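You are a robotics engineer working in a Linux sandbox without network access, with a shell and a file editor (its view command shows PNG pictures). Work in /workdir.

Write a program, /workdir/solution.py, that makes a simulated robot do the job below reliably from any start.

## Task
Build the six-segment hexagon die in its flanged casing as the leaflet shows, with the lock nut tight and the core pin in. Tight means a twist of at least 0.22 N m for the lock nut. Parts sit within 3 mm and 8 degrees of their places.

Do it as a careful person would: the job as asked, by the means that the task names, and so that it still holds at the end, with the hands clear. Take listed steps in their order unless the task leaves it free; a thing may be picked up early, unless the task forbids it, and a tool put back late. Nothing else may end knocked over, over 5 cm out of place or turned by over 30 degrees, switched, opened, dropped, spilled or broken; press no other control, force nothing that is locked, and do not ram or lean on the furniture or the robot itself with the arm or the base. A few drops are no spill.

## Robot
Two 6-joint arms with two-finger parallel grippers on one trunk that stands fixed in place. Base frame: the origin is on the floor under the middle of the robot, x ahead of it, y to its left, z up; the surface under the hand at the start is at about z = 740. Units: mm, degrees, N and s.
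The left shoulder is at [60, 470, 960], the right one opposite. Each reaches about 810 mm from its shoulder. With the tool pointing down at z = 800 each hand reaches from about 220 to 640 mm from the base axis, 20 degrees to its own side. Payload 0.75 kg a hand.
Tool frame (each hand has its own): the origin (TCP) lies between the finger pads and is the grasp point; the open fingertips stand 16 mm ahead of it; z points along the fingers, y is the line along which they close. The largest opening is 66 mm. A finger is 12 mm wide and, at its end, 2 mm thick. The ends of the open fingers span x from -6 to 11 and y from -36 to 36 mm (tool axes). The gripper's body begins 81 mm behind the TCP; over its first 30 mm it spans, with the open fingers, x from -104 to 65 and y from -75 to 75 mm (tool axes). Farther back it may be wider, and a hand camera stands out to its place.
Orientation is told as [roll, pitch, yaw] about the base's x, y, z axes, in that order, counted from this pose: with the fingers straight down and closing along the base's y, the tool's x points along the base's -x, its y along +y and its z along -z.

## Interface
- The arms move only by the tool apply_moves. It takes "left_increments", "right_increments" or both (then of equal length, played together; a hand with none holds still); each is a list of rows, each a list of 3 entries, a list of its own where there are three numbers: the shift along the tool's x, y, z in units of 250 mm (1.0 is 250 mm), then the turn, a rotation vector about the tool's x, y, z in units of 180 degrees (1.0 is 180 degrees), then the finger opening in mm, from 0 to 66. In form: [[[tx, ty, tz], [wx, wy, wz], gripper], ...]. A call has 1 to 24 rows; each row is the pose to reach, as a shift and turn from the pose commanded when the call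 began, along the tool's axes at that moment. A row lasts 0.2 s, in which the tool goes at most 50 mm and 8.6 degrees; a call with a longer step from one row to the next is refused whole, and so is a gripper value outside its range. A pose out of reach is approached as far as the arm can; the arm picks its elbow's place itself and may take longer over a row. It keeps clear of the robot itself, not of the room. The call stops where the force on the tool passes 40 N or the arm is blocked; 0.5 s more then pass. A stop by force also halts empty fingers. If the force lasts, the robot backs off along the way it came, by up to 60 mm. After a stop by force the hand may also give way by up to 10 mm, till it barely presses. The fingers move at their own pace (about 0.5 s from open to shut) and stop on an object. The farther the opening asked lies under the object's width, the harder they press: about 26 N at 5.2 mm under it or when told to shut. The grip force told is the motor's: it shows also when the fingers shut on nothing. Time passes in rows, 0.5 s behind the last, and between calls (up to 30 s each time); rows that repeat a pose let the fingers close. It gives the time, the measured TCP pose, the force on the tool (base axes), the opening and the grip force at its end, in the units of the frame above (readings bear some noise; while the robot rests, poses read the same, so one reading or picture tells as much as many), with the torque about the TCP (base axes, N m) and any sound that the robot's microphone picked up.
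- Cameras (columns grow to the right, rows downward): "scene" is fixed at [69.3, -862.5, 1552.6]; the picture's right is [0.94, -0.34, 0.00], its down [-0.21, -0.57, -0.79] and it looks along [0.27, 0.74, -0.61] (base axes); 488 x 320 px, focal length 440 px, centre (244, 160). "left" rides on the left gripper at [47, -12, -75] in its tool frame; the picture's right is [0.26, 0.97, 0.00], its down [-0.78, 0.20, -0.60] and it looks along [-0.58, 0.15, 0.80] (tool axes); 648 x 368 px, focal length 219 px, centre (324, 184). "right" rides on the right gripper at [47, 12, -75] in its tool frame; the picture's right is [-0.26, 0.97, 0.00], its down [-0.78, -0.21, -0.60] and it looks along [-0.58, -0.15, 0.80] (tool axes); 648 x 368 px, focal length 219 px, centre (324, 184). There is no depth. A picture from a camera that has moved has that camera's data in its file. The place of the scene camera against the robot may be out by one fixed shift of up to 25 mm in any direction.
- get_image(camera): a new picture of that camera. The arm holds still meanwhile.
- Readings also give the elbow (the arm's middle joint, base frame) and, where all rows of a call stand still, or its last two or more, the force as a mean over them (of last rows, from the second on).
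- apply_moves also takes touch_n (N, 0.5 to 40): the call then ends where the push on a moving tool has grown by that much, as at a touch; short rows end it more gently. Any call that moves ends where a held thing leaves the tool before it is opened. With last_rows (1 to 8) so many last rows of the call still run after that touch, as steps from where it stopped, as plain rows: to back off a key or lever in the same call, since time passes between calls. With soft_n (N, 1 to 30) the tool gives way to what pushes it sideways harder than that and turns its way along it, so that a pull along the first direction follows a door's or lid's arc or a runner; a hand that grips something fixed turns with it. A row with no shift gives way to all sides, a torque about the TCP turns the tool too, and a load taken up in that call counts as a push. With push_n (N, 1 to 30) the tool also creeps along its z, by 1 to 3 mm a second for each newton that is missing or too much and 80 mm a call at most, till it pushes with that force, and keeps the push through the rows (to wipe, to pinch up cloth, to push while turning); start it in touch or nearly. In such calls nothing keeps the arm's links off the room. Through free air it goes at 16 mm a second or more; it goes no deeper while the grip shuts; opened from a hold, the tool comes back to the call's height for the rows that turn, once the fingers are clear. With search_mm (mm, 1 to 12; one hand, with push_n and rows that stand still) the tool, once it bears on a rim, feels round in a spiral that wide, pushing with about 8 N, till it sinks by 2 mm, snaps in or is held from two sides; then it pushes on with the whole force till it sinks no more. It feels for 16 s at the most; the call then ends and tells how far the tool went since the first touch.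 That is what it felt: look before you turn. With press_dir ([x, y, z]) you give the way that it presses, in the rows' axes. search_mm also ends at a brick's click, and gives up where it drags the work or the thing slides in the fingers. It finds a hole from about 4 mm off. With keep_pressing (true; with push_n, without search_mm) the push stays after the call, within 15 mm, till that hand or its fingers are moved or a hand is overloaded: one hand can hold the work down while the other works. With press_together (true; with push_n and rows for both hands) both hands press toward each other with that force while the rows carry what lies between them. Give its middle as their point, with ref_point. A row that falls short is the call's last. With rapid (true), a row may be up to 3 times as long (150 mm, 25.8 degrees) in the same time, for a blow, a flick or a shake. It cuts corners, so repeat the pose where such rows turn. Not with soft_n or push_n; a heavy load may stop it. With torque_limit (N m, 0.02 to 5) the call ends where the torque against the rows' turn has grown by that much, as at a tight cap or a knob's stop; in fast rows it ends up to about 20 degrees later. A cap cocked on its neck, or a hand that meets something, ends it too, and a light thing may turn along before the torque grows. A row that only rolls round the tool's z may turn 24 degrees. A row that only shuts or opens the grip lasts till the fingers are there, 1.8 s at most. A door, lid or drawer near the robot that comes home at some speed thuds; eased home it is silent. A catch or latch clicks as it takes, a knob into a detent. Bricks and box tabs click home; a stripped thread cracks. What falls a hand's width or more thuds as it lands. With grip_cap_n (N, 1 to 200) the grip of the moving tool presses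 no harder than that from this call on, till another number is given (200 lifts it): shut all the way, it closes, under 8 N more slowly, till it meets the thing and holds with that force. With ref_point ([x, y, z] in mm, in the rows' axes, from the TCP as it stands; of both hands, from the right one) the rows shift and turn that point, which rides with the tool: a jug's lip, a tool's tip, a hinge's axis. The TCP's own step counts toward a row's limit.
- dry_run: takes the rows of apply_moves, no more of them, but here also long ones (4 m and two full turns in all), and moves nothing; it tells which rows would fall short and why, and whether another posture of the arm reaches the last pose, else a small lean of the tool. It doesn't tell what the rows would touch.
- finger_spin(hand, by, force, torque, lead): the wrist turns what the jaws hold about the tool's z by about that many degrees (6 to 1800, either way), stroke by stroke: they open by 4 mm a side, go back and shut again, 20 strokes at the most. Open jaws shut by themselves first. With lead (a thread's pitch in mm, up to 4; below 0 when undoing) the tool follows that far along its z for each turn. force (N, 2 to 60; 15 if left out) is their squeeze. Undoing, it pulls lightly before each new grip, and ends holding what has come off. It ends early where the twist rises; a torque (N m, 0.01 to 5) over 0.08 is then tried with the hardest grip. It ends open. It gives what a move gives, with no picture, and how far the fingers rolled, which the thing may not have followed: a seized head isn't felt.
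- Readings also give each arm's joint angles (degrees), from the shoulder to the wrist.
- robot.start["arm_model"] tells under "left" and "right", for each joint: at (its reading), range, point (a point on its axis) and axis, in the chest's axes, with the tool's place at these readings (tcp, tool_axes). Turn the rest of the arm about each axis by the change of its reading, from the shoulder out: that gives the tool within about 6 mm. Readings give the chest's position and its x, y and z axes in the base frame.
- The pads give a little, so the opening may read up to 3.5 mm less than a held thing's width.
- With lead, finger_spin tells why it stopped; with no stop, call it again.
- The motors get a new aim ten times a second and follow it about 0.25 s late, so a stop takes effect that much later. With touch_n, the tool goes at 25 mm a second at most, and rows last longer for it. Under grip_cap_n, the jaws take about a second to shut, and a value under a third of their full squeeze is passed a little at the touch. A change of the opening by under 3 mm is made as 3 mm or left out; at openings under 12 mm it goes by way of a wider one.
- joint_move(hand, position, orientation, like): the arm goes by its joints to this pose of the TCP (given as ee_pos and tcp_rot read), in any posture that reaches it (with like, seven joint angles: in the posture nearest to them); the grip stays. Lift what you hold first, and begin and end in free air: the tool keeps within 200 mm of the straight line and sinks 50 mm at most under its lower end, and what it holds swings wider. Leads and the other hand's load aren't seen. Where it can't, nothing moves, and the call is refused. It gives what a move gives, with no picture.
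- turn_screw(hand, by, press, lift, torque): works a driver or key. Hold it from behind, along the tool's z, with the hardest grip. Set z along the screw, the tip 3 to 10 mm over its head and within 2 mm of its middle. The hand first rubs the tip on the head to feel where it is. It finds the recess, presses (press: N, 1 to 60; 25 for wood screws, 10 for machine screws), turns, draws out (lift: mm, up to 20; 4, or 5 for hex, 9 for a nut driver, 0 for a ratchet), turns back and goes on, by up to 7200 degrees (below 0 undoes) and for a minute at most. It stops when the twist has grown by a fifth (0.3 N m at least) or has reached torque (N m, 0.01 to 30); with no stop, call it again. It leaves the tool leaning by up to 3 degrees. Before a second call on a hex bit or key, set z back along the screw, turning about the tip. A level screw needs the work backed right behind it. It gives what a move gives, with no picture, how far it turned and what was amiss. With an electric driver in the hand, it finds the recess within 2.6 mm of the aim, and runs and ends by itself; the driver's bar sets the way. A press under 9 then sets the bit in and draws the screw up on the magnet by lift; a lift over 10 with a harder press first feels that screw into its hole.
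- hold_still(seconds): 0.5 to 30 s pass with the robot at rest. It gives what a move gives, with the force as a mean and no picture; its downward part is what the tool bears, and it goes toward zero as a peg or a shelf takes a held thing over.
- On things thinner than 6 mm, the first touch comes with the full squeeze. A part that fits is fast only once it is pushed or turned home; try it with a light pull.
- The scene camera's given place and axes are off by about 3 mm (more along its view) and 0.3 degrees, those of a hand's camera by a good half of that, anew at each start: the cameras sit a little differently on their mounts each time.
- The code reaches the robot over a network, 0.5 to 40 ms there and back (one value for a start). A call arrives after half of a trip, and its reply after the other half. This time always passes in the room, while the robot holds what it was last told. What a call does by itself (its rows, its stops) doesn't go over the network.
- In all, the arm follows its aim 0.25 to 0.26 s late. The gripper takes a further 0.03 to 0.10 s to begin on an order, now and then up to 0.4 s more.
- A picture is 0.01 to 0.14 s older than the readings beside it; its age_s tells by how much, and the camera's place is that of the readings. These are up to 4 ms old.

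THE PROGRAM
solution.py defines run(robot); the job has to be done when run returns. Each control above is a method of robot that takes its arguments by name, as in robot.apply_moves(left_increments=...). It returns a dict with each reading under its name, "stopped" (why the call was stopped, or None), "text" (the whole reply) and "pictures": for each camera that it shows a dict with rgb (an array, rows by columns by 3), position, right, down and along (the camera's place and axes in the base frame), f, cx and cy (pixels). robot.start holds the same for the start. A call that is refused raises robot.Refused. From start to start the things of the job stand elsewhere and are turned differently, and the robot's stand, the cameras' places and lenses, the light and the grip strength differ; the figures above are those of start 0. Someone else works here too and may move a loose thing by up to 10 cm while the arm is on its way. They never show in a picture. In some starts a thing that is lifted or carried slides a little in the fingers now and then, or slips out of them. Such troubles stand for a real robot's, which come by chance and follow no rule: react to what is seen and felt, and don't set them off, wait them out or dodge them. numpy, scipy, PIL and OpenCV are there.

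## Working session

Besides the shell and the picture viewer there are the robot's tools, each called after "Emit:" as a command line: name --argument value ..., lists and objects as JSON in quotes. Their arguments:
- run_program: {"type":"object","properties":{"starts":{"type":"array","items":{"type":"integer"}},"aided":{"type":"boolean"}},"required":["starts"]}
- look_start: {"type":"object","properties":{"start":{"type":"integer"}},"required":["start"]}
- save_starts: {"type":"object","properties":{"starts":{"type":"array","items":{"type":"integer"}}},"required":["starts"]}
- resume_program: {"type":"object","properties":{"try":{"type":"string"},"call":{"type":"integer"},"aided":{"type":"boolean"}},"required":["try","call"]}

Start 0 reads:
clock: 0.0
left_ee_pos: [325.6, 136.2, 1005.9]
left_tcp_rot: [0.9, 0.9, -0.2]
left_wrist_force: [-0.3, -0.3, 0.2]
left_torque: [-0.03, 0.01, 0.0]
left_opening: 66.0
left_grasp_force: 0.2
left_joint angles: [51.4, 14.4, 0.0, 81.3, 0.1, 85.6, 51.2]
left_elbow: [143.1, 366.0, 1236.0]
right_ee_pos: [331.9, -120.6, 1026.0]
right_tcp_rot: [-1.0, 0.8, 0.3]
right_wrist_force: [0.3, -0.1, -0.5]
right_torque: [-0.02, 0.0, 0.0]
right_opening: 66.0
right_grasp_force: 0.0
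right_joint angles: [52.1, 17.5, 0.0, 72.9, 0.1, 90.8, 51.7]
right_elbow: [149.8, -353.8, 1227.9]
chest position: [0.3, -0.1, 959.9]
chest axes: [[1.0, 0.0, 0.0], [0.0, 1.0, 0.0], [0.0, 0.0, 1.0]]
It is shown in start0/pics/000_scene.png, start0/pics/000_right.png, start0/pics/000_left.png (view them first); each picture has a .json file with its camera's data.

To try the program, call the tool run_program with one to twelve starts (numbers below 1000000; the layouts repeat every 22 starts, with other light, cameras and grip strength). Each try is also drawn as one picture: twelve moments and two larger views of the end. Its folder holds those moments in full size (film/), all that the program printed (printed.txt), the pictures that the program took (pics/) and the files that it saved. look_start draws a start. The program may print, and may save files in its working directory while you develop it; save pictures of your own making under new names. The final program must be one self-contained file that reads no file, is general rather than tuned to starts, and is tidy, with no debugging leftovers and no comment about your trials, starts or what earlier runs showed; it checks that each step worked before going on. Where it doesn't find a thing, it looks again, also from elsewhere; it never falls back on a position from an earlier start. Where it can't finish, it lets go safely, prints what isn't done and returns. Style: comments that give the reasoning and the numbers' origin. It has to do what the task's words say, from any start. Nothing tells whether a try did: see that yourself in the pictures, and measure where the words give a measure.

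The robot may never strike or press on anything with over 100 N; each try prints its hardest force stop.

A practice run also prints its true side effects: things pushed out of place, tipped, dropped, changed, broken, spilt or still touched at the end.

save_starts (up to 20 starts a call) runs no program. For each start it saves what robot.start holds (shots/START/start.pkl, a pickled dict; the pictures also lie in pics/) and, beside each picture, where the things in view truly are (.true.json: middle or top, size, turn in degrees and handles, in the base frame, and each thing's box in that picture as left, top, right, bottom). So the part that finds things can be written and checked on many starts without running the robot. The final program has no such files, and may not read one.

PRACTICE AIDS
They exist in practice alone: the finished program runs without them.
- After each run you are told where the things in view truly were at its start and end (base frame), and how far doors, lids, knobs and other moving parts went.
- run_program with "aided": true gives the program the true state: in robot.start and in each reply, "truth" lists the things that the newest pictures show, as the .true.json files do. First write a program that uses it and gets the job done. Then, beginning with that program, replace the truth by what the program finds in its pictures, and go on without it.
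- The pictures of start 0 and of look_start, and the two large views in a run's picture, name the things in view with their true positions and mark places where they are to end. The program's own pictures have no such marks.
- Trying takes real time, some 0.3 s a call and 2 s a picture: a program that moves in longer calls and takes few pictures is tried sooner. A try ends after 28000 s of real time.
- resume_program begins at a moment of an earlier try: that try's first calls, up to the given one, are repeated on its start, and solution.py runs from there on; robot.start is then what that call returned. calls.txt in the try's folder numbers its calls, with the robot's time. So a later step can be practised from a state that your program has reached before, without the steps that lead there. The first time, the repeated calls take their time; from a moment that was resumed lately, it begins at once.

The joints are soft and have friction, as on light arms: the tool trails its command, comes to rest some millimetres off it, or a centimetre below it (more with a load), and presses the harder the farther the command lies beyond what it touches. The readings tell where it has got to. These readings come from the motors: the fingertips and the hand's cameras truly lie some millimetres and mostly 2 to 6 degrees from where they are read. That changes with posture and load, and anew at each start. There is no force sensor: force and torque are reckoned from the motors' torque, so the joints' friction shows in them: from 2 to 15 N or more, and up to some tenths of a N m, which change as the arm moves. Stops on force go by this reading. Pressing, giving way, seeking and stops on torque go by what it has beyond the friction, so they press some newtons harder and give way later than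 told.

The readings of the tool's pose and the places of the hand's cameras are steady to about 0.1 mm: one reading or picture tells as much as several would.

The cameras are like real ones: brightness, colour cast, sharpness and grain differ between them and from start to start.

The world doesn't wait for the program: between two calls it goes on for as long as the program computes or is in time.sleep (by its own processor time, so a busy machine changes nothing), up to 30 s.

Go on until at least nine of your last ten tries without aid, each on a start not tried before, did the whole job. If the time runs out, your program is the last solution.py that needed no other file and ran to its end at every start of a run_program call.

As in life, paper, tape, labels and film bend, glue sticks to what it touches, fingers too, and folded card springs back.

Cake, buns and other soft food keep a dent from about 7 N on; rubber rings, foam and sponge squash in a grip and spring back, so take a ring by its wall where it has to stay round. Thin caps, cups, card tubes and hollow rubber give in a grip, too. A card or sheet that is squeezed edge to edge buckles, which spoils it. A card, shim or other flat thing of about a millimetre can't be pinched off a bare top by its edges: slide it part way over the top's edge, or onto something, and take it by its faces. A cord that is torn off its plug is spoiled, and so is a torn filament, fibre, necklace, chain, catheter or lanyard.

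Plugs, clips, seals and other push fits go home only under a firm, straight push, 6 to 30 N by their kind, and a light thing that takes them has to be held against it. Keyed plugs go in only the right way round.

```bash
cd /workdir; ls -laR . | head -50; cat start0/pics/*.json; nproc; free -g; python3 -c "import cv2, scipy, numpy; print(cv2.__version__, scipy.__version__, numpy.__version__)"
```

```text
.:
total 16
drwxr-xr-x  4 agent agent 4096 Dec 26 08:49 .
drwxr-xr-x 22 root  root  4096 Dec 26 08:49 ..
drwxr-xr-x  2 agent agent 4096 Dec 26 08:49 pics
drwxr-xr-x  3 agent agent 4096 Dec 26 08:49 start0

./pics:
total 8
drwxr-xr-x 2 agent agent 4096 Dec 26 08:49 .
drwxr-xr-x 4 agent agent 4096 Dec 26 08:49 ..

./start0:
total 12
drwxr-xr-x 3 agent agent 4096 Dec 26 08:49 .
drwxr-xr-x 4 agent agent 4096 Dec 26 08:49 ..
drwxr-xr-x 2 agent agent 4096 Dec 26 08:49 pics

./start0/pics:
total 1024
drwxr-xr-x 2 agent agent   4096 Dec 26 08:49 .
drwxr-xr-x 3 agent agent   4096 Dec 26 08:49 ..
-rw-r--r-- 1 agent agent    194 Jan  1  1970 000_left.json
-rw-r--r-- 1 agent agent 395039 Jan  1  1970 000_left.png
-rw-r--r-- 1 agent agent    197 Jan  1  1970 000_right.json
-rw-r--r-- 1 agent agent 367437 Jan  1  1970 000_right.png
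-rw-r--r-- 1 agent agent    195 Jan  1  1970 000_scene.json
-rw-r--r-- 1 agent agent 258462 Jan  1  1970 000_scene.png
{"position": [278.6, 122.9, 1081.8], "right": [-0.2522, 0.9675, 0.021], "down": [0.7856, 0.192, 0.5881], "along": [0.5649, 0.1648, -0.8085], "f": 219.3, "cx": 324.0, "cy": 184.0, "age_s": 0.072}{"position": [286.1, -107.3, 1100.6], "right": [0.2503, 0.968, -0.018], "down": [0.7854, -0.1922, 0.5884], "along": [0.5661, -0.1615, -0.8083], "f": 219.3, "cx": 324.0, "cy": 184.0, "age_s": 0.089}{"position": [69.3, -862.5, 1552.6], "right": [0.9399, -0.3414, 0.0], "down": [-0.2082, -0.5731, -0.7926], "along": [0.2706, 0.745, -0.6097], "f": 439.6, "cx": 244.0, "cy": 160.0, "age_s": 0.067}2
               total        used        free      shared  buff/cache   available
Mem:               3           0           3           0           0           3
Swap:              0           0           0
4.12.0 1.16.1 2.3.5
```

View /workdir/start0/pics/000_scene.png

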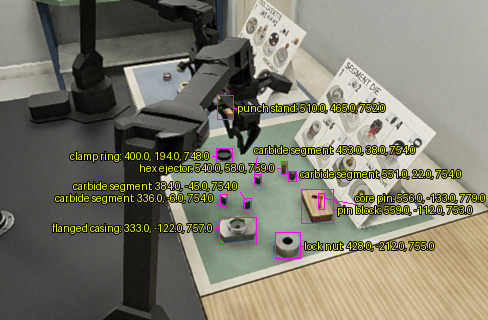

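View /workdir/start0/pics/000_right.png

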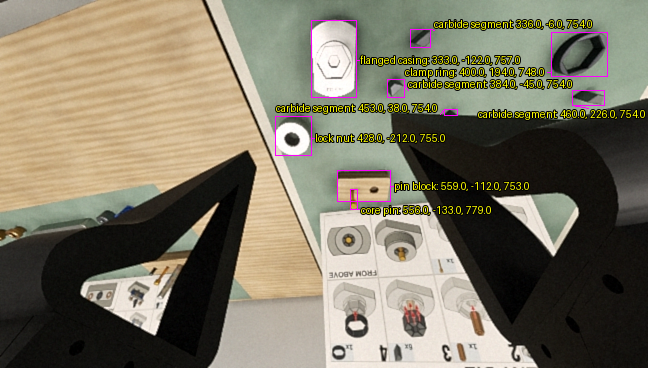

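View /workdir/start0/pics/000_left.png

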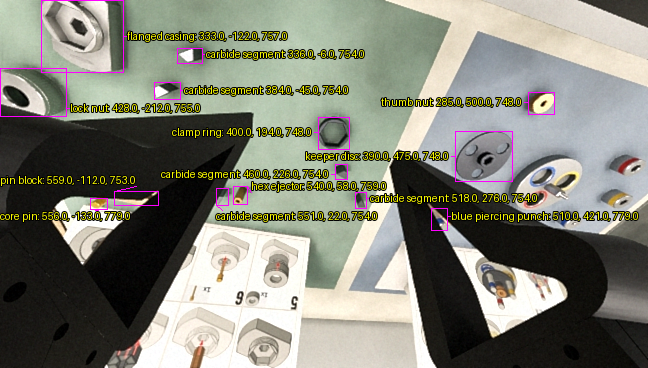

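Emit:
save_starts --starts '[0,1,2,3,4,5,6,7,8,9,10,11]'

```text
shots/0: start.pkl, pics/000_scene.true.json, pics/000_right.true.json, pics/000_left.true.json
shots/1: start.pkl, pics/000_scene.true.json, pics/000_right.true.json, pics/000_left.true.json
shots/2: start.pkl, pics/000_scene.true.json, pics/000_right.true.json, pics/000_left.true.json
shots/3: start.pkl, pics/000_scene.true.json, pics/000_right.true.json, pics/000_left.true.json
shots/4: start.pkl, pics/000_scene.true.json, pics/000_right.true.json, pics/000_left.true.json
shots/5: start.pkl, pics/000_scene.true.json, pics/000_right.true.json, pics/000_left.true.json
shots/6: start.pkl, pics/000_scene.true.json, pics/000_right.true.json, pics/000_left.true.json
shots/7: start.pkl, pics/000_scene.true.json, pics/000_right.true.json, pics/000_left.true.json
shots/8: start.pkl, pics/000_scene.true.json, pics/000_right.true.json, pics/000_left.true.json
shots/9: start.pkl, pics/000_scene.true.json, pics/000_right.true.json, pics/000_left.true.json
shots/10: start.pkl, pics/000_scene.true.json, pics/000_right.true.json, pics/000_left.true.json
shots/11: start.pkl, pics/000_scene.true.json, pics/000_right.true.json, pics/000_left.true.json
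```

Emit:
look_start --start 1

```text
clock: 0.0
left_ee_pos: [281.7, 70.0, 1078.1]
left_tcp_rot: [1.1, 0.6, -0.1]
left_wrist_force: [0.5, -0.5, -0.1]
left_torque: [-0.03, 0.02, -0.01]
left_opening: 66.1
left_grasp_force: 0.0
left_joint angles: [61.0, 22.2, 0.0, 55.8, 0.0, 103.3, 60.8]
left_elbow: [141.1, 323.1, 1215.1]
right_ee_pos: [338.9, -244.7, 1076.5]
right_tcp_rot: [-0.8, 0.9, 0.2]
right_wrist_force: [-0.1, 0.8, -0.5]
right_torque: [0.0, -0.01, 0.03]
right_opening: 66.1
right_grasp_force: 0.0
right_joint angles: [38.9, 0.7, 0.0, 86.1, 0.0, 94.5, 38.7]
right_elbow: [108.9, -430.0, 1259.0]
chest position: [0.1, -0.1, 960.0]
chest axes: [[1.0, 0.0004, 0.0], [-0.0004, 1.0, 0.0], [0.0, 0.0, 1.0]]
pictures: runs/002_start1/pics/000_scene.png, runs/002_start1/pics/000_right.png, runs/002_start1/pics/000_left.png
```

```bash
cd /workdir; cat shots/0/pics/000_scene.true.json; echo; cat shots/0/pics/000_left.true.json; echo;  python3 -c "
import pickle
s=pickle.load(open('shots/0/start.pkl','rb'))
for k,v in s.items():
    if k=='pictures':
        for c,p in v.items(): print(c,{a:(b if a!='rgb' else b.shape) for a,b in p.items()})
    else: print(k,v)
"; ls -R shots/0 runs
```

```text
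{"time_s": 0.0, "things": [{"name": "flanged casing", "centre": [333.0, -122.0, 757.0], "size": [92.0, 58.0, 34.0], "yaw": 169.0, "tilt": 0, "foot_top_z": [740.0, 774.0], "box": [219, 217, 256, 243]}, {"name": "hex ejector", "centre": [540.0, 58.0, 759.0], "size": [13.0, 15.0, 38.0], "yaw": 121.0, "tilt": 0, "foot_top_z": [740.0, 778.0], "box": [281, 161, 287, 174]}, {"name": "carbide segment", "centre": [384.0, -45.0, 754.0], "size": [12.0, 21.0, 28.0], "yaw": 35.0, "tilt": 0, "foot_top_z": [740.0, 768.0], "box": [244, 198, 251, 209]}, {"name": "carbide segment", "centre": [460.0, 226.0, 754.0], "size": [12.0, 21.0, 28.0], "yaw": -21.0, "tilt": 0, "foot_top_z": [740.0, 768.0]}, {"name": "carbide segment", "centre": [518.0, 276.0, 754.0], "size": [12.0, 21.0, 28.0], "yaw": 130.0, "tilt": 0, "foot_top_z": [740.0, 768.0]}, {"name": "carbide segment", "centre": [551.0, 22.0, 754.0], "size": [12.0, 21.0, 28.0], "yaw": 65.0, "tilt": 0, "foot_top_z": [740.0, 768.0], "box": [288, 171, 296, 181]}, {"name": "carbide segment", "centre": [336.0, -6.0, 754.0], "size": [12.0, 21.0, 28.0], "yaw": -152.0, "tilt": 0, "foot_top_z": [740.0, 768.0], "box": [220, 194, 227, 206]}, {"name": "carbide segment", "centre": [453.0, 38.0, 754.0], "size": [12.0, 21.0, 28.0], "yaw": 98.0, "tilt": 0, "foot_top_z": [740.0, 768.0], "box": [254, 174, 261, 185]}, {"name": "clamp ring", "centre": [400.0, 194.0, 748.0], "size": [49.0, 49.0, 16.0], "yaw": -173.0, "tilt": 0, "foot_top_z": [740.0, 756.0], "box": [216, 148, 232, 161]}, {"name": "core pin", "centre": [556.0, -133.0, 779.0], "size": [12.0, 12.0, 66.0], "yaw": -100.0, "tilt": 0, "foot_top_z": [746.0, 812.0], "box": [318, 193, 324, 209]}, {"name": "lock nut", "centre": [428.0, -212.0, 755.0], "size": [58.0, 58.0, 30.0], "yaw": 102.0, "tilt": 0, "foot_top_z":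 [740.0, 770.0], "box": [275, 232, 300, 258]}, {"name": "pin block", "centre": [559.0, -112.0, 753.0], "size": [98.0, 56.0, 26.0], "yaw": -100.0, "tilt": 0, "foot_top_z": [740.0, 766.0], "box": [301, 189, 333, 223]}, {"name": "blue piercing punch", "centre": [510.0, 421.0, 779.0], "size": [18.0, 18.0, 62.0], "yaw": -90.0, "tilt": 0, "foot_top_z": [748.0, 810.0]}, {"name": "keeper disc", "centre": [390.0, 475.0, 748.0], "size": [98.0, 98.0, 17.0], "yaw": -75.0, "tilt": 0, "foot_top_z": [740.0, 757.0]}, {"name": "thumb nut", "centre": [285.0, 500.0, 748.0], "size": [30.0, 30.0, 16.0], "yaw": -90.0, "tilt": 0, "foot_top_z": [740.0, 756.0]}, {"name": "punch stand", "centre": [510.0, 465.0, 752.0], "size": [146.0, 56.0, 24.0], "yaw": -90.0, "tilt": 0, "foot_top_z": [740.0, 764.0], "box": [217, 95, 233, 119]}]}
{"time_s": 0.0, "things": [{"name": "flanged casing", "centre": [333.0, -122.0, 757.0], "size": [92.0, 58.0, 34.0], "yaw": 169.0, "tilt": 0, "foot_top_z": [740.0, 774.0], "box": [41, 0, 123, 72]}, {"name": "hex ejector", "centre": [540.0, 58.0, 759.0], "size": [13.0, 15.0, 38.0], "yaw": 121.0, "tilt": 0, "foot_top_z": [740.0, 778.0], "box": [233, 186, 247, 204]}, {"name": "carbide segment", "centre": [384.0, -45.0, 754.0], "size": [12.0, 21.0, 28.0], "yaw": 35.0, "tilt": 0, "foot_top_z": [740.0, 768.0], "box": [154, 82, 180, 99]}, {"name": "carbide segment", "centre": [460.0, 226.0, 754.0], "size": [12.0, 21.0, 28.0], "yaw": -21.0, "tilt": 0, "foot_top_z": [740.0, 768.0], "box": [335, 164, 347, 179]}, {"name": "carbide segment", "centre": [518.0, 276.0, 754.0], "size": [12.0, 21.0, 28.0], "yaw": 130.0, "tilt": 0, "foot_top_z": [740.0, 768.0], "box": [355, 192, 366, 208]}, {"name": "carbide segment", "centre": [551.0, 22.0, 754.0], "size": [12.0, 21.0, 28.0], "yaw": 65.0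, "tilt": 0, "foot_top_z": [740.0, 768.0], "box": [216, 188, 228, 205]}, {"name": "carbide segment", "centre": [336.0, -6.0, 754.0], "size": [12.0, 21.0, 28.0], "yaw": -152.0, "tilt": 0, "foot_top_z": [740.0, 768.0], "box": [177, 48, 202, 63]}, {"name": "carbide segment", "centre": [453.0, 38.0, 754.0], "size": [12.0, 21.0, 28.0], "yaw": 98.0, "tilt": 0, "foot_top_z": [740.0, 768.0]}, {"name": "clamp ring", "centre": [400.0, 194.0, 748.0], "size": [49.0, 49.0, 16.0], "yaw": -173.0, "tilt": 0, "foot_top_z": [740.0, 756.0], "box": [318, 117, 349, 149]}, {"name": "core pin", "centre": [556.0, -133.0, 779.0], "size": [12.0, 12.0, 66.0], "yaw": -100.0, "tilt": 0, "foot_top_z": [746.0, 812.0], "box": [90, 198, 107, 209]}, {"name": "lock nut", "centre": [428.0, -212.0, 755.0], "size": [58.0, 58.0, 30.0], "yaw": 102.0, "tilt": 0, "foot_top_z": [740.0, 770.0], "box": [0, 68, 66, 116]}, {"name": "pin block", "centre": [559.0, -112.0, 753.0], "size": [98.0, 56.0, 26.0], "yaw": -100.0, "tilt": 0, "foot_top_z": [740.0, 766.0], "box": [114, 191, 158, 205]}, {"name": "blue piercing punch", "centre": [510.0, 421.0, 779.0], "size": [18.0, 18.0, 62.0], "yaw": -90.0, "tilt": 0, "foot_top_z": [748.0, 810.0], "box": [431, 208, 447, 230]}, {"name": "keeper disc", "centre": [390.0, 475.0, 748.0], "size": [98.0, 98.0, 17.0], "yaw": -75.0, "tilt": 0, "foot_top_z": [740.0, 757.0], "box": [455, 131, 512, 181]}, {"name": "thumb nut", "centre": [285.0, 500.0, 748.0], "size": [30.0, 30.0, 16.0], "yaw": -90.0, "tilt": 0, "foot_top_z": [740.0, 756.0], "box": [528, 92, 554, 114]}, {"name": "punch stand", "centre": [510.0, 465.0, 752.0], "size": [146.0, 56.0, 24.0], "yaw": -90.0, "tilt": 0, "foot_top_z": [740.0, 764.0]}]}
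stopped None
text clock: 0.0
left_ee_pos: [325.6, 136.2, 1005.9]
left_tcp_rot: [0.9, 0.9, -0.2]
left_wrist_force: [-0.3, -0.3, 0.2]
left_torque: [-0.03, 0.01, 0.0]
left_opening: 66.0
left_grasp_force: 0.2
left_joint angles: [51.4, 14.4, 0.0, 81.3, 0.1, 85.6, 51.2]
left_elbow: [143.1, 366.0, 1236.0]
right_ee_pos: [331.9, -120.6, 1026.0]
right_tcp_rot: [-1.0, 0.8, 0.3]
right_wrist_force: [0.3, -0.1, -0.5]
right_torque: [-0.02, 0.0, 0.0]
right_opening: 66.0
right_grasp_force: 0.0
right_joint angles: [52.1, 17.5, 0.0, 72.9, 0.1, 90.8, 51.7]
right_elbow: [149.8, -353.8, 1227.9]
chest position: [0.3, -0.1, 959.9]
chest axes: [[1.0, 0.0, 0.0], [0.0, 1.0, 0.0], [0.0, 0.0, 1.0]]
clock 0.0
left_ee_pos [325.6, 136.2, 1005.9]
left_tcp_rot [0.9, 0.9, -0.2]
left_wrist_force [-0.3, -0.3, 0.2]
left_torque [-0.03, 0.01, 0.0]
left_opening 66.0
left_grasp_force 0.2
left_joint angles [51.4, 14.4, 0.0, 81.3, 0.1, 85.6, 51.2]
left_elbow [143.1, 366.0, 1236.0]
right_ee_pos [331.9, -120.6, 1026.0]
right_tcp_rot [-1.0, 0.8, 0.3]
right_wrist_force [0.3, -0.1, -0.5]
right_torque [-0.02, 0.0, 0.0]
right_opening 66.0
right_grasp_force 0.0
right_joint angles [52.1, 17.5, 0.0, 72.9, 0.1, 90.8, 51.7]
right_elbow [149.8, -353.8, 1227.9]
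chest position [0.3, -0.1, 959.9]
chest axes [[1.0, 0.0, 0.0], [0.0, 1.0, 0.0], [0.0, 0.0, 1.0]]
scene {'position': array([  69.3, -862.5, 1552.6]), 'right': array([ 0.9399, -0.3414,  0.    ]), 'down': array([-0.2082, -0.5731, -0.7926]), 'along': array([ 0.2706,  0.745 , -0.6097]), 'f': 439.6, 'cx': 244.0, 'cy': 160.0, 'age_s': 0.067, 'rgb': (320, 488, 3)}
right {'position': array([ 286.1, -107.3, 1100.6]), 'right': array([ 0.2503,  0.968 , -0.018 ]), 'down': array([ 0.7854, -0.1922,  0.5884]), 'along': array([ 0.5661, -0.1615, -0.8083]), 'f': 219.3, 'cx': 324.0, 'cy': 184.0, 'age_s': 0.089, 'rgb': (368, 648, 3)}
left {'position': array([ 278.6,  122.9, 1081.8]), 'right': array([-0.2522,  0.9675,  0.021 ]), 'down': array([0.7856, 0.192 , 0.5881]), 'along': array([ 0.5649,  0.1648, -0.8085]), 'f': 219.3, 'cx': 324.0, 'cy': 184.0, 'age_s': 0.072, 'rgb': (368, 648, 3)}
arm_model {'left': {'at': [51.43, 14.44, 0.0, 81.3, 0.12, 85.56, 51.16], 'range': [[-175.0, 175.0], [-104.0, 70.0], [0.0, 0.0], [2.0, 178.0], [-175.0, 175.0], [-105.0, 126.0], [-175.0, 175.0]], 'point': [[60.0, 470.0, -48.1], [60.0, 470.0, 0.0], [60.0, 470.0, 0.0], [142.6, 366.4, 275.7], [266.7, 210.8, 255.7], [328.7, 133.0, 245.7], [327.1, 134.8, 141.0]], 'axis': [[0.0, 0.0, -1.0], [0.7819, 0.6235, 0.0], [0.0, 0.0, 0.0], [0.7819, 0.6235, 0.0], [-0.6203, 0.7779, 0.0999], [0.7817, 0.6236, -0.0021], [0.0157, -0.0164, 0.9997]], 'slides': [False, False, False, False, False, False, False], 'tcp': [325.6, 136.3, 46.0], 'tool_axes': [[-0.9999, 0.0036, 0.015], [0.0038, 0.9999, 0.0164], [-0.0149, 0.0164, -0.9998]]}, 'right': {'at': [52.09, 17.52, 0.0, 72.94, 0.07, 90.8, 51.72], 'range': [[-175.0, 175.0], [-104.0, 70.0], [0.0, 0.0], [2.0, 178.0], [-175.0, 175.0], [-105.0, 126.0], [-175.0, 175.0]], 'point': [[60.0, -470.0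, -48.0], [60.0, -470.0, 0.0], [60.0, -470.0, 0.0], [150.4, -353.9, 268.1], [273.3, -196.1, 266.5], [334.7, -117.2, 265.7], [333.2, -119.0, 161.0]], 'axis': [[0.0, 0.0, 1.0], [-0.789, 0.6144, 0.0], [0.0, 0.0, 0.0], [-0.789, 0.6144, 0.0], [0.6144, 0.7889, -0.0081], [-0.789, 0.6144, 0.0012], [-0.0146, -0.0167, -0.9998]], 'slides': [False, False, False, False, False, False, False], 'tcp': [331.9, -120.6, 66.0], 'tool_axes': [[-0.9999, -0.0056, 0.0139], [-0.0058, 0.9998, -0.0166], [-0.0138, -0.0167, -0.9998]]}}
runs:
002_start1

runs/002_start1:
pics

runs/002_start1/pics:
000_left.json
000_left.png
000_right.json
000_right.png
000_scene.json
000_scene.png

shots/0:
pics
start.pkl

shots/0/pics:
000_left.json
000_left.png
000_left.true.json
000_right.json
000_right.png
000_right.true.json
000_scene.json
000_scene.png
000_scene.true.json
```

View /workdir/runs/002_start1/pics/000_scene.png

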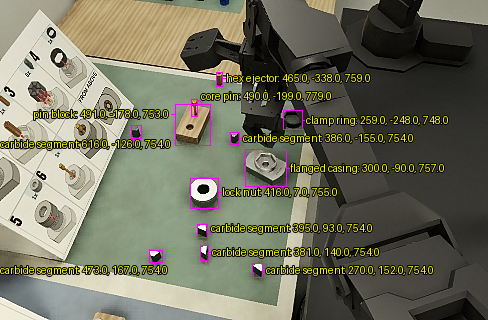

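View /workdir/runs/002_start1/pics/000_right.png

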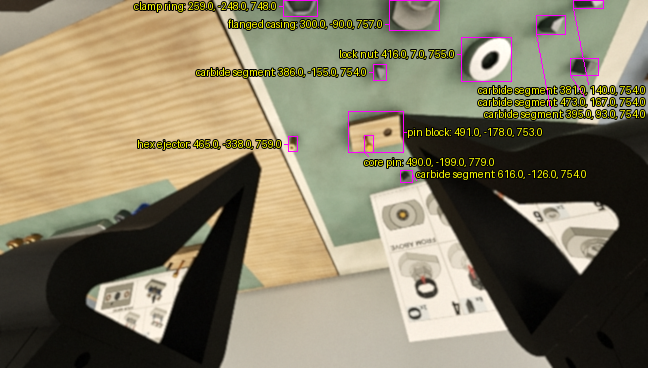

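View /workdir/runs/002_start1/pics/000_left.png

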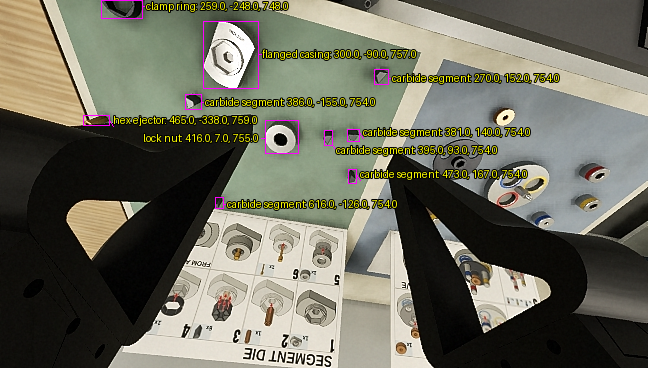

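Emit:
save_starts --starts '[12,13,14,15,16,17,18,19,20,21]'

```text
shots/12: start.pkl, pics/000_scene.true.json, pics/000_right.true.json, pics/000_left.true.json
shots/13: start.pkl, pics/000_scene.true.json, pics/000_right.true.json, pics/000_left.true.json
shots/14: start.pkl, pics/000_scene.true.json, pics/000_right.true.json, pics/000_left.true.json
shots/15: start.pkl, pics/000_scene.true.json, pics/000_right.true.json, pics/000_left.true.json
shots/16: start.pkl, pics/000_scene.true.json, pics/000_right.true.json, pics/000_left.true.json
shots/17: start.pkl, pics/000_scene.true.json, pics/000_right.true.json, pics/000_left.true.json
shots/18: start.pkl, pics/000_scene.true.json, pics/000_right.true.json, pics/000_left.true.json
shots/19: start.pkl, pics/000_scene.true.json, pics/000_right.true.json, pics/000_left.true.json
shots/20: start.pkl, pics/000_scene.true.json, pics/000_right.true.json, pics/000_left.true.json
shots/21: start.pkl, pics/000_scene.true.json, pics/000_right.true.json, pics/000_left.true.json
```

```bash
cd /workdir; mkdir -p dev; cat > dev/layouts.py <<'E'
import pickle, json, numpy as np
for s in range(22):
    st=pickle.load(open(f'shots/{s}/start.pkl','rb'))
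    t=json.load(open(f'shots/{s}/pics/000_scene.true.json'))['things']
    print(s,'cam',st['pictures']['scene']['position'],st['pictures']['scene']['f'],st['pictures']['left']['f'],st['pictures']['left']['rgb'].shape,'L',st['left_ee_pos'],'R',st['right_ee_pos'], st['chest position'])
    print('   ','; '.join(f"{x['name'].split()[-1]} {int(x['centre'][0])},{int(x['centre'][1])},{int(x['foot_top_z'][0])} y{int(x['yaw'])}"+(f" T{x['tilt']}" if x['tilt'] else '') for x in t))
E
python3 dev/layouts.py; python3 -c "import matplotlib; print(matplotlib.__version__)"; pip list 2>/dev/null
```

```text
0 cam [  69.3 -862.5 1552.6] 439.6 219.3 (368, 648, 3) L [325.6, 136.2, 1005.9] R [331.9, -120.6, 1026.0] [0.3, -0.1, 959.9]
    casing 333,-122,740 y169; ejector 540,58,740 y121; segment 384,-45,740 y35; segment 460,226,740 y-21; segment 518,276,740 y130; segment 551,22,740 y65; segment 336,-6,740 y-152; segment 453,38,740 y98; ring 400,194,740 y-173; pin 556,-133,746 y-100; nut 428,-212,740 y102; block 559,-112,740 y-100; punch 510,421,748 y-90; disc 390,475,740 y-75; nut 285,500,740 y-90; stand 510,465,740 y-90
1 cam [ 248.7  468.3 1550.7] 439.6 219.3 (368, 648, 3) L [281.7, 70.0, 1078.1] R [338.9, -244.7, 1076.5] [0.1, -0.1, 960.0]
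    casing 300,-90,740 y-22; ejector 465,-338,740 y-146; segment 386,-155,740 y-82; segment 270,152,740 y65; segment 381,140,740 y-172; segment 473,167,740 y-91; segment 616,-126,740 y-23; segment 395,93,740 y77; ring 259,-248,740 y107; pin 490,-199,746 y-93; nut 416,7,740 y113; block 491,-178,740 y-93
2 cam [ 304.6   20.6 1707.1] 268.6 219.3 (368, 648, 3) L [394.2, 231.2, 1029.8] R [326.5, -134.7, 1043.8] [-0.1, 0.1, 960.1]
    casing 509,43,740 y-76; ejector 467,-167,740 y-66; segment 353,124,740 y9; segment 454,192,740 y100; segment 429,82,740 y-157; segment 530,163,740 y133; segment 434,-11,740 y137; ring 603,-162,740 y72; pin 611,-87,746 y-91; nut 470,-108,740 y-1; punch 560,471,748 y-90; block 611,-66,740 y-91; punch 560,515,747 y-90; disc 440,525,740 y-75; nut 335,550,740 y-90; stand 560,515,740 y-90
3 cam [ 139.3  218.2 1702.2] 413.0 219.3 (368, 648, 3) L [434.6, 383.6, 1000.0] R [343.0, -78.3, 982.4] [0.0, -0.1, 959.9]
    casing 466,270,740 y159; ejector 464,-76,740 y-7; segment 402,65,740 y76; segment 447,90,740 y114; segment 442,46,740 y-82; segment 496,434,740 y15; segment 444,130,740 y-168; segment 616,167,740 y72; ring 373,-44,740 y-4; pin 575,-97,746 y-75; nut 525,125,740 y79; punch 560,521,748 y-90; disc 440,575,740 y-75; block 569,-76,740 y-75; stand 560,565,740 y-90; punch 560,609,748 y-90
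4 cam [ 308.7 -453.3 1455.8] 409.6 219.3 (368, 648, 3) L [353.2, 301.0, 1011.9] R [282.2, -60.5, 1082.5] [-0.0, 0.1, 959.9]
    casing 412,99,740 y22; ejector 348,7,740 y42; segment 467,-3,740 y7; segment 475,-81,740 y-70; segment 493,271,740 y162; segment 501,-35,740 y-105; segment 555,141,740 y90; segment 528,28,740 y-94; ring 423,274,740 y-134; pin 631,-103,746 y-105; nut 314,-89,740 y128; punch 560,471,748 y-90; disc 440,525,740 y-75; nut 335,550,740 y-90; punch 560,515,747 y-90; stand 560,515,740 y-90
5 cam [ 190.4  721.7 1390.5] 439.6 219.3 (368, 648, 3) L [428.6, 265.5, 1005.0] R [276.8, -82.8, 1068.3] [-0.0, 0.1, 960.2]
    casing 496,108,740 y79; ejector 624,-37,740 y75; segment 598,193,740 y-144; segment 285,338,740 y173; segment 438,259,740 y-152; segment 362,78,740 y-140; segment 406,47,740 y173; segment 427,149,740 y81; ring 548,-6,740 y-27; pin 631,-116,746 y-84; nut 369,-141,740 y0; punch 560,471,748 y-90; punch 560,515,747 y-90; disc 440,525,740 y-75; stand 560,515,740 y-90; punch 560,559,748 y-90
6 cam [ 155.   700.2 1773.4] 439.6 219.3 (368, 648, 3) L [282.0, 61.9, 1051.2] R [260.0, -127.6, 1085.1] [0.1, 0.0, 960.1]
    casing 518,20,740 y-167; ejector 365,-138,737 y-37 T90; segment 326,-163,740 y144; segment 596,5,740 y25; segment 440,28,740 y-91; segment 377,42,740 y-31; segment 324,-17,740 y127; segment 271,-88,740 y-128; ring 382,-91,740 y-67; pin 537,-162,746 y-53; nut 395,-209,740 y95; block 525,-145,740 y-53
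7 cam [ 127.3  476.7 1406.2] 439.6 219.3 (368, 648, 3) L [284.0, 56.2, 1051.2] R [447.6, -251.3, 975.8] [0.0, 0.0, 960.2]
    casing 455,-133,740 y-119; ejector 486,4,740 y109; segment 555,-4,740 y-150; segment 647,92,740 y164; segment 293,6,740 y-162; segment 350,144,740 y61; segment 604,-122,740 y-11; segment 550,36,740 y-136; ring 393,1,740 y-148; pin 566,-267,746 y-81; nut 357,-234,740 y-99; block 563,-246,740 y-81
8 cam [ 220.2  628.4 1446.5] 439.6 219.3 (368, 648, 3) L [345.7, 236.0, 1083.5] R [331.3, -120.4, 986.6] [-0.0, 0.0, 960.1]
    casing 513,59,740 y161; ejector 332,-240,740 y27; segment 306,189,740 y-144; segment 388,233,740 y166; segment 338,29,740 y-75; segment 431,-33,740 y-102; segment 421,26,740 y-14; segment 396,146,740 y38; ring 566,193,740 y107; pin 565,-152,746 y-114; nut 368,-129,740 y-177; block 574,-133,740 y-114; disc 390,475,740 y-75; nut 285,500,740 y-90; stand 510,465,740 y-90
9 cam [  61.   352.8 1989.9] 439.6 219.3 (368, 648, 3) L [314.3, 162.5, 1054.8] R [406.1, -182.3, 954.9] [-0.0, -0.0, 960.0]
    casing 323,59,740 y94; ejector 641,28,740 y-46; segment 558,292,740 y176; segment 523,-160,740 y18; segment 430,-151,740 y139; segment 402,196,740 y-176; segment 415,-38,740 y36; segment 489,124,740 y-101; ring 364,-260,740 y79; pin 601,-202,746 y-106; nut 526,-29,740 y43; block 607,-182,740 y-106; leaflet 775,-38,740 y-89; nut 335,450,740 y-90; punch 560,371,748 y-90; disc 440,425,740 y-75
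10 cam [-349.6  458.4 1795.4] 439.6 219.3 (368, 648, 3) L [372.3, 322.4, 1044.5] R [383.0, -635.1, 1034.8] [0.0, 0.1, 960.1]
    casing 447,75,740 y-90; ejector 587,0,740 y132; segment 613,305,740 y47; segment 296,285,740 y-110; segment 453,304,740 y-131; segment 552,-8,740 y159; segment 605,128,740 y-114; segment 551,170,740 y10; ring 346,106,740 y77; pin 646,-62,746 y-94; nut 443,-45,740 y-111; punch 560,471,748 y-90; disc 440,525,740 y-75; nut 335,550,740 y-90; punch 560,515,747 y-90; stand 560,515,740 y-90
11 cam [ 166.6  662.1 1401. ] 439.6 219.3 (368, 648, 3) L [341.1, 90.6, 1013.9] R [324.2, -138.9, 997.8] [-0.0, 0.1, 960.1]
    casing 394,50,740 y128; ejector 297,41,740 y-173; segment 582,-94,740 y146; segment 352,252,740 y-17; segment 527,181,740 y-130; segment 386,-80,740 y-137; segment 306,-3,740 y80; segment 338,-52,740 y-52; ring 274,-151,740 y30; pin 519,-128,746 y-70; nut 420,-171,740 y90; block 512,-109,740 y-70; punch 510,371,748 y-90; leaflet 728,51,740 y-94; disc 390,425,740 y-75; punch 510,415,747 y-90
12 cam [ 133.8 -618.8 1438.3] 348.3 219.3 (368, 648, 3) L [276.7, 85.7, 1060.1] R [266.5, -111.0, 1073.8] [-0.0, 0.1, 959.9]
    casing 476,84,740 y105; ejector 306,-341,740 y-75; segment 608,-94,740 y86; segment 505,-30,740 y-38; segment 296,92,740 y-151; segment 443,-147,740 y29; segment 580,-39,740 y-128; segment 397,-9,740 y-178; ring 422,-248,740 y23; pin 573,-320,746 y-79; nut 363,-108,740 y-126; nut 335,350,740 y-90; disc 440,325,740 y-75; punch 560,271,748 y-90
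13 cam [   30.8 -1031.4  1475.4] 439.6 219.3 (368, 648, 3) L [344.0, 80.9, 1025.6] R [346.7, -286.2, 1045.8] [0.1, -0.1, 960.3]
    casing 376,-107,740 y31; ejector 343,50,740 y-62; segment 467,-48,740 y-179; segment 317,-197,740 y94; segment 339,133,740 y113; segment 422,79,740 y97; segment 565,-210,740 y-16; segment 266,49,740 y83; ring 419,-296,740 y64; pin 497,-279,746 y-95; nut 570,-82,740 y84; block 499,-258,740 y-95; punch 510,321,748 y-90; disc 390,375,740 y-75; punch 510,365,747 y-90; nut 285,400,740 y-90
14 cam [ 163.6  720.8 1404.5] 439.6 219.3 (368, 648, 3) L [354.7, 220.9, 994.1] R [346.0, -64.1, 1005.7] [-0.1, 0.2, 960.0]
    casing 392,-17,740 y-106; ejector 579,118,740 y-124; segment 423,141,740 y-93; segment 382,305,740 y-94; segment 366,173,740 y-121; segment 512,80,740 y-78; segment 281,131,740 y161; segment 569,65,740 y53; ring 285,55,740 y61; pin 593,-55,746 y-94; nut 418,-137,740 y112; punch 510,421,748 y-90; disc 390,475,740 y-75; punch 510,465,747 y-90; block 594,-34,740 y-94; stand 510,465,740 y-90
15 cam [-110.6 -428.9 1317.7] 439.6 219.3 (368, 648, 3) L [365.1, 252.7, 1036.4] R [338.4, -99.2, 992.1] [0.0, 0.1, 960.2]
    casing 521,161,740 y-122; ejector 396,-159,740 y54; segment 454,67,740 y73; segment 424,115,740 y-82; segment 374,-20,740 y-29; segment 406,456,740 y21; segment 287,189,740 y-142; segment 338,116,740 y-155; ring 262,-52,740 y-33; pin 525,-38,746 y-112; nut 354,-88,740 y-62; block 533,-19,740 y-112; punch 510,521,748 y-90; punch 510,565,747 y-90; disc 390,575,740 y-75; stand 510,565,740 y-90
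16 cam [ 383.1 -924.4 1636.3] 439.6 219.3 (368, 648, 3) L [392.1, 286.6, 1044.9] R [284.6, -43.1, 1055.6] [-0.1, 0.1, 959.9]
    casing 429,288,740 y163; ejector 587,121,740 y-18; segment 381,-66,740 y173; segment 475,87,740 y135; segment 560,216,740 y35; segment 386,177,740 y69; segment 637,215,740 y111; segment 472,127,740 y39; ring 361,-176,740 y-162; pin 472,-86,746 y-109; nut 577,25,740 y-75; block 479,-66,740 y-109; punch 610,421,748 y-90; nut 385,500,740 y-90; disc 490,475,740 y-75; punch 610,465,747 y-90
17 cam [ 211.2  755.7 1371.7] 439.6 219.3 (368, 648, 3) L [443.2, 303.8, 1005.4] R [349.8, -27.5, 992.6] [0.2, 0.2, 960.0]
    casing 571,202,740 y-163; ejector 617,-125,740 y-71; segment 420,258,740 y49; segment 355,-75,740 y-32; segment 460,96,740 y170; segment 525,-112,740 y-82; segment 355,24,740 y-159; segment 446,325,740 y-153; ring 366,90,740 y-28; pin 450,-104,746 y-54; nut 528,51,740 y-114; block 438,-87,740 y-54; punch 560,471,748 y-90; disc 440,525,740 y-75; stand 560,515,740 y-90; nut 335,550,740 y-90
18 cam [ -89.6  450.5 1500.3] 439.6 219.3 (368, 648, 3) L [389.9, 297.0, 1051.9] R [346.2, -62.9, 984.8] [0.1, -0.2, 959.9]
    casing 382,262,740 y47; ejector 557,120,740 y-24; segment 444,181,740 y-68; segment 278,-25,740 y65; segment 333,-35,740 y124; segment 361,100,740 y107; segment 326,178,740 y-174; segment 377,57,740 y-98; ring 562,48,740 y-80; pin 400,-155,746 y-78; nut 436,-6,740 y176; block 395,-134,740 y-78; punch 510,421,748 y-90; punch 510,465,747 y-90; disc 390,475,740 y-75; stand 510,465,740 y-90
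19 cam [ 189.3 -605.4 1462.7] 422.7 219.3 (368, 648, 3) L [270.3, 103.9, 1068.9] R [326.7, -133.8, 1013.2] [-0.1, 0.1, 959.9]
    casing 414,-105,740 y-73; ejector 520,-121,740 y88; segment 307,158,740 y118; segment 560,69,740 y105; segment 489,86,740 y-91; segment 528,-65,740 y-32; segment 491,-7,740 y-161; segment 627,-189,740 y10; ring 523,215,740 y147; pin 522,-236,746 y-97; nut 401,-215,740 y113; block 525,-215,740 y-97
20 cam [ 216.8 -728.5 1819.3] 439.6 219.3 (368, 648, 3) L [335.0, 112.1, 1026.8] R [370.5, -192.0, 1022.7] [-0.1, 0.1, 960.1]
    casing 308,-172,740 y-98; ejector 399,-67,740 y-76; segment 443,-111,740 y-149; segment 513,-102,740 y136; segment 426,264,740 y18; segment 493,-188,740 y134; segment 472,93,740 y-81; segment 385,-22,740 y-147; ring 400,60,740 y129; pin 581,-256,746 y-97; nut 538,8,740 y-110; block 584,-235,740 y-97; punch 560,371,748 y-90; disc 440,425,740 y-75; nut 335,450,740 y-90
21 cam [ 116.   689.  1317.4] 439.6 219.3 (368, 648, 3) L [329.5, 128.7, 1037.5] R [366.2, -200.1, 990.6] [-0.1, -0.1, 960.0]
    casing 316,-193,740 y-117; ejector 282,-105,740 y0; segment 531,87,740 y55; segment 480,293,740 y-67; segment 393,111,740 y-35; segment 410,159,740 y59; segment 453,244,740 y-85; segment 413,272,740 y29; ring 353,9,740 y83; pin 562,-160,746 y-66; nut 427,-154,740 y59; block 553,-141,740 y-66; punch 510,421,748 y-90Traceback (most recent call last):
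  File "<string>", line 1, in <module>
    import matplotlib; print(matplotlib.__version__)
    ^^^^^^^^^^^^^^^^^
ModuleNotFoundError: No module named 'matplotlib'
```

```bash
cd /workdir; cat > dev/mont.py <<'E'
import sys, cv2, numpy as np
def montage(ims, cols, w=None):
    h=max(i.shape[0] for i in ims); w=max(i.shape[1] for i in ims)
    rows=(len(ims)+cols-1)//cols
    out=np.zeros((rows*h,cols*w,3),np.uint8)
    for k,i in enumerate(ims):
        r,c=divmod(k,cols); out[r*h:r*h+i.shape[0],c*w:c*w+i.shape[1]]=i
    return out
if __name__=='__main__':
    out=sys.argv[1]; cols=int(sys.argv[2]); sc=float(sys.argv[3])
    ims=[]
    for f in sys.argv[4:]:
        i=cv2.imread(f); i=cv2.resize(i,None,fx=sc,fy=sc,interpolation=cv2.INTER_CUBIC if sc>1 else cv2.INTER_AREA)
        cv2.putText(i,'/'.join(f.split('/')[-3:])[-40:],(3,12),0,0.4,(0,0,255),1); ims.append(i)
    cv2.imwrite(out,montage(ims,cols))
E
mkdir -p v; python3 dev/mont.py v/a.png 4 1 $(for s in 0 1 2 3 4 5 6 7 8 9 10 11; do echo shots/$s/pics/000_scene.png; done); python3 dev/mont.py v/b.png 2 1.3 shots/6/pics/000_{left,right}.png shots/9/pics/000_{left,right}.png; grep -o '{"name": "hex ejector[^}]*}' shots/6/pics/000_left.true.json
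```

```text
{"name": "hex ejector", "centre": [365.0, -138.0, 747.0], "size": [13.0, 15.0, 38.0], "yaw": -37.0, "tilt": 90, "foot_top_z": [737.0, 757.0], "box": [167, 60, 196, 87]}
```

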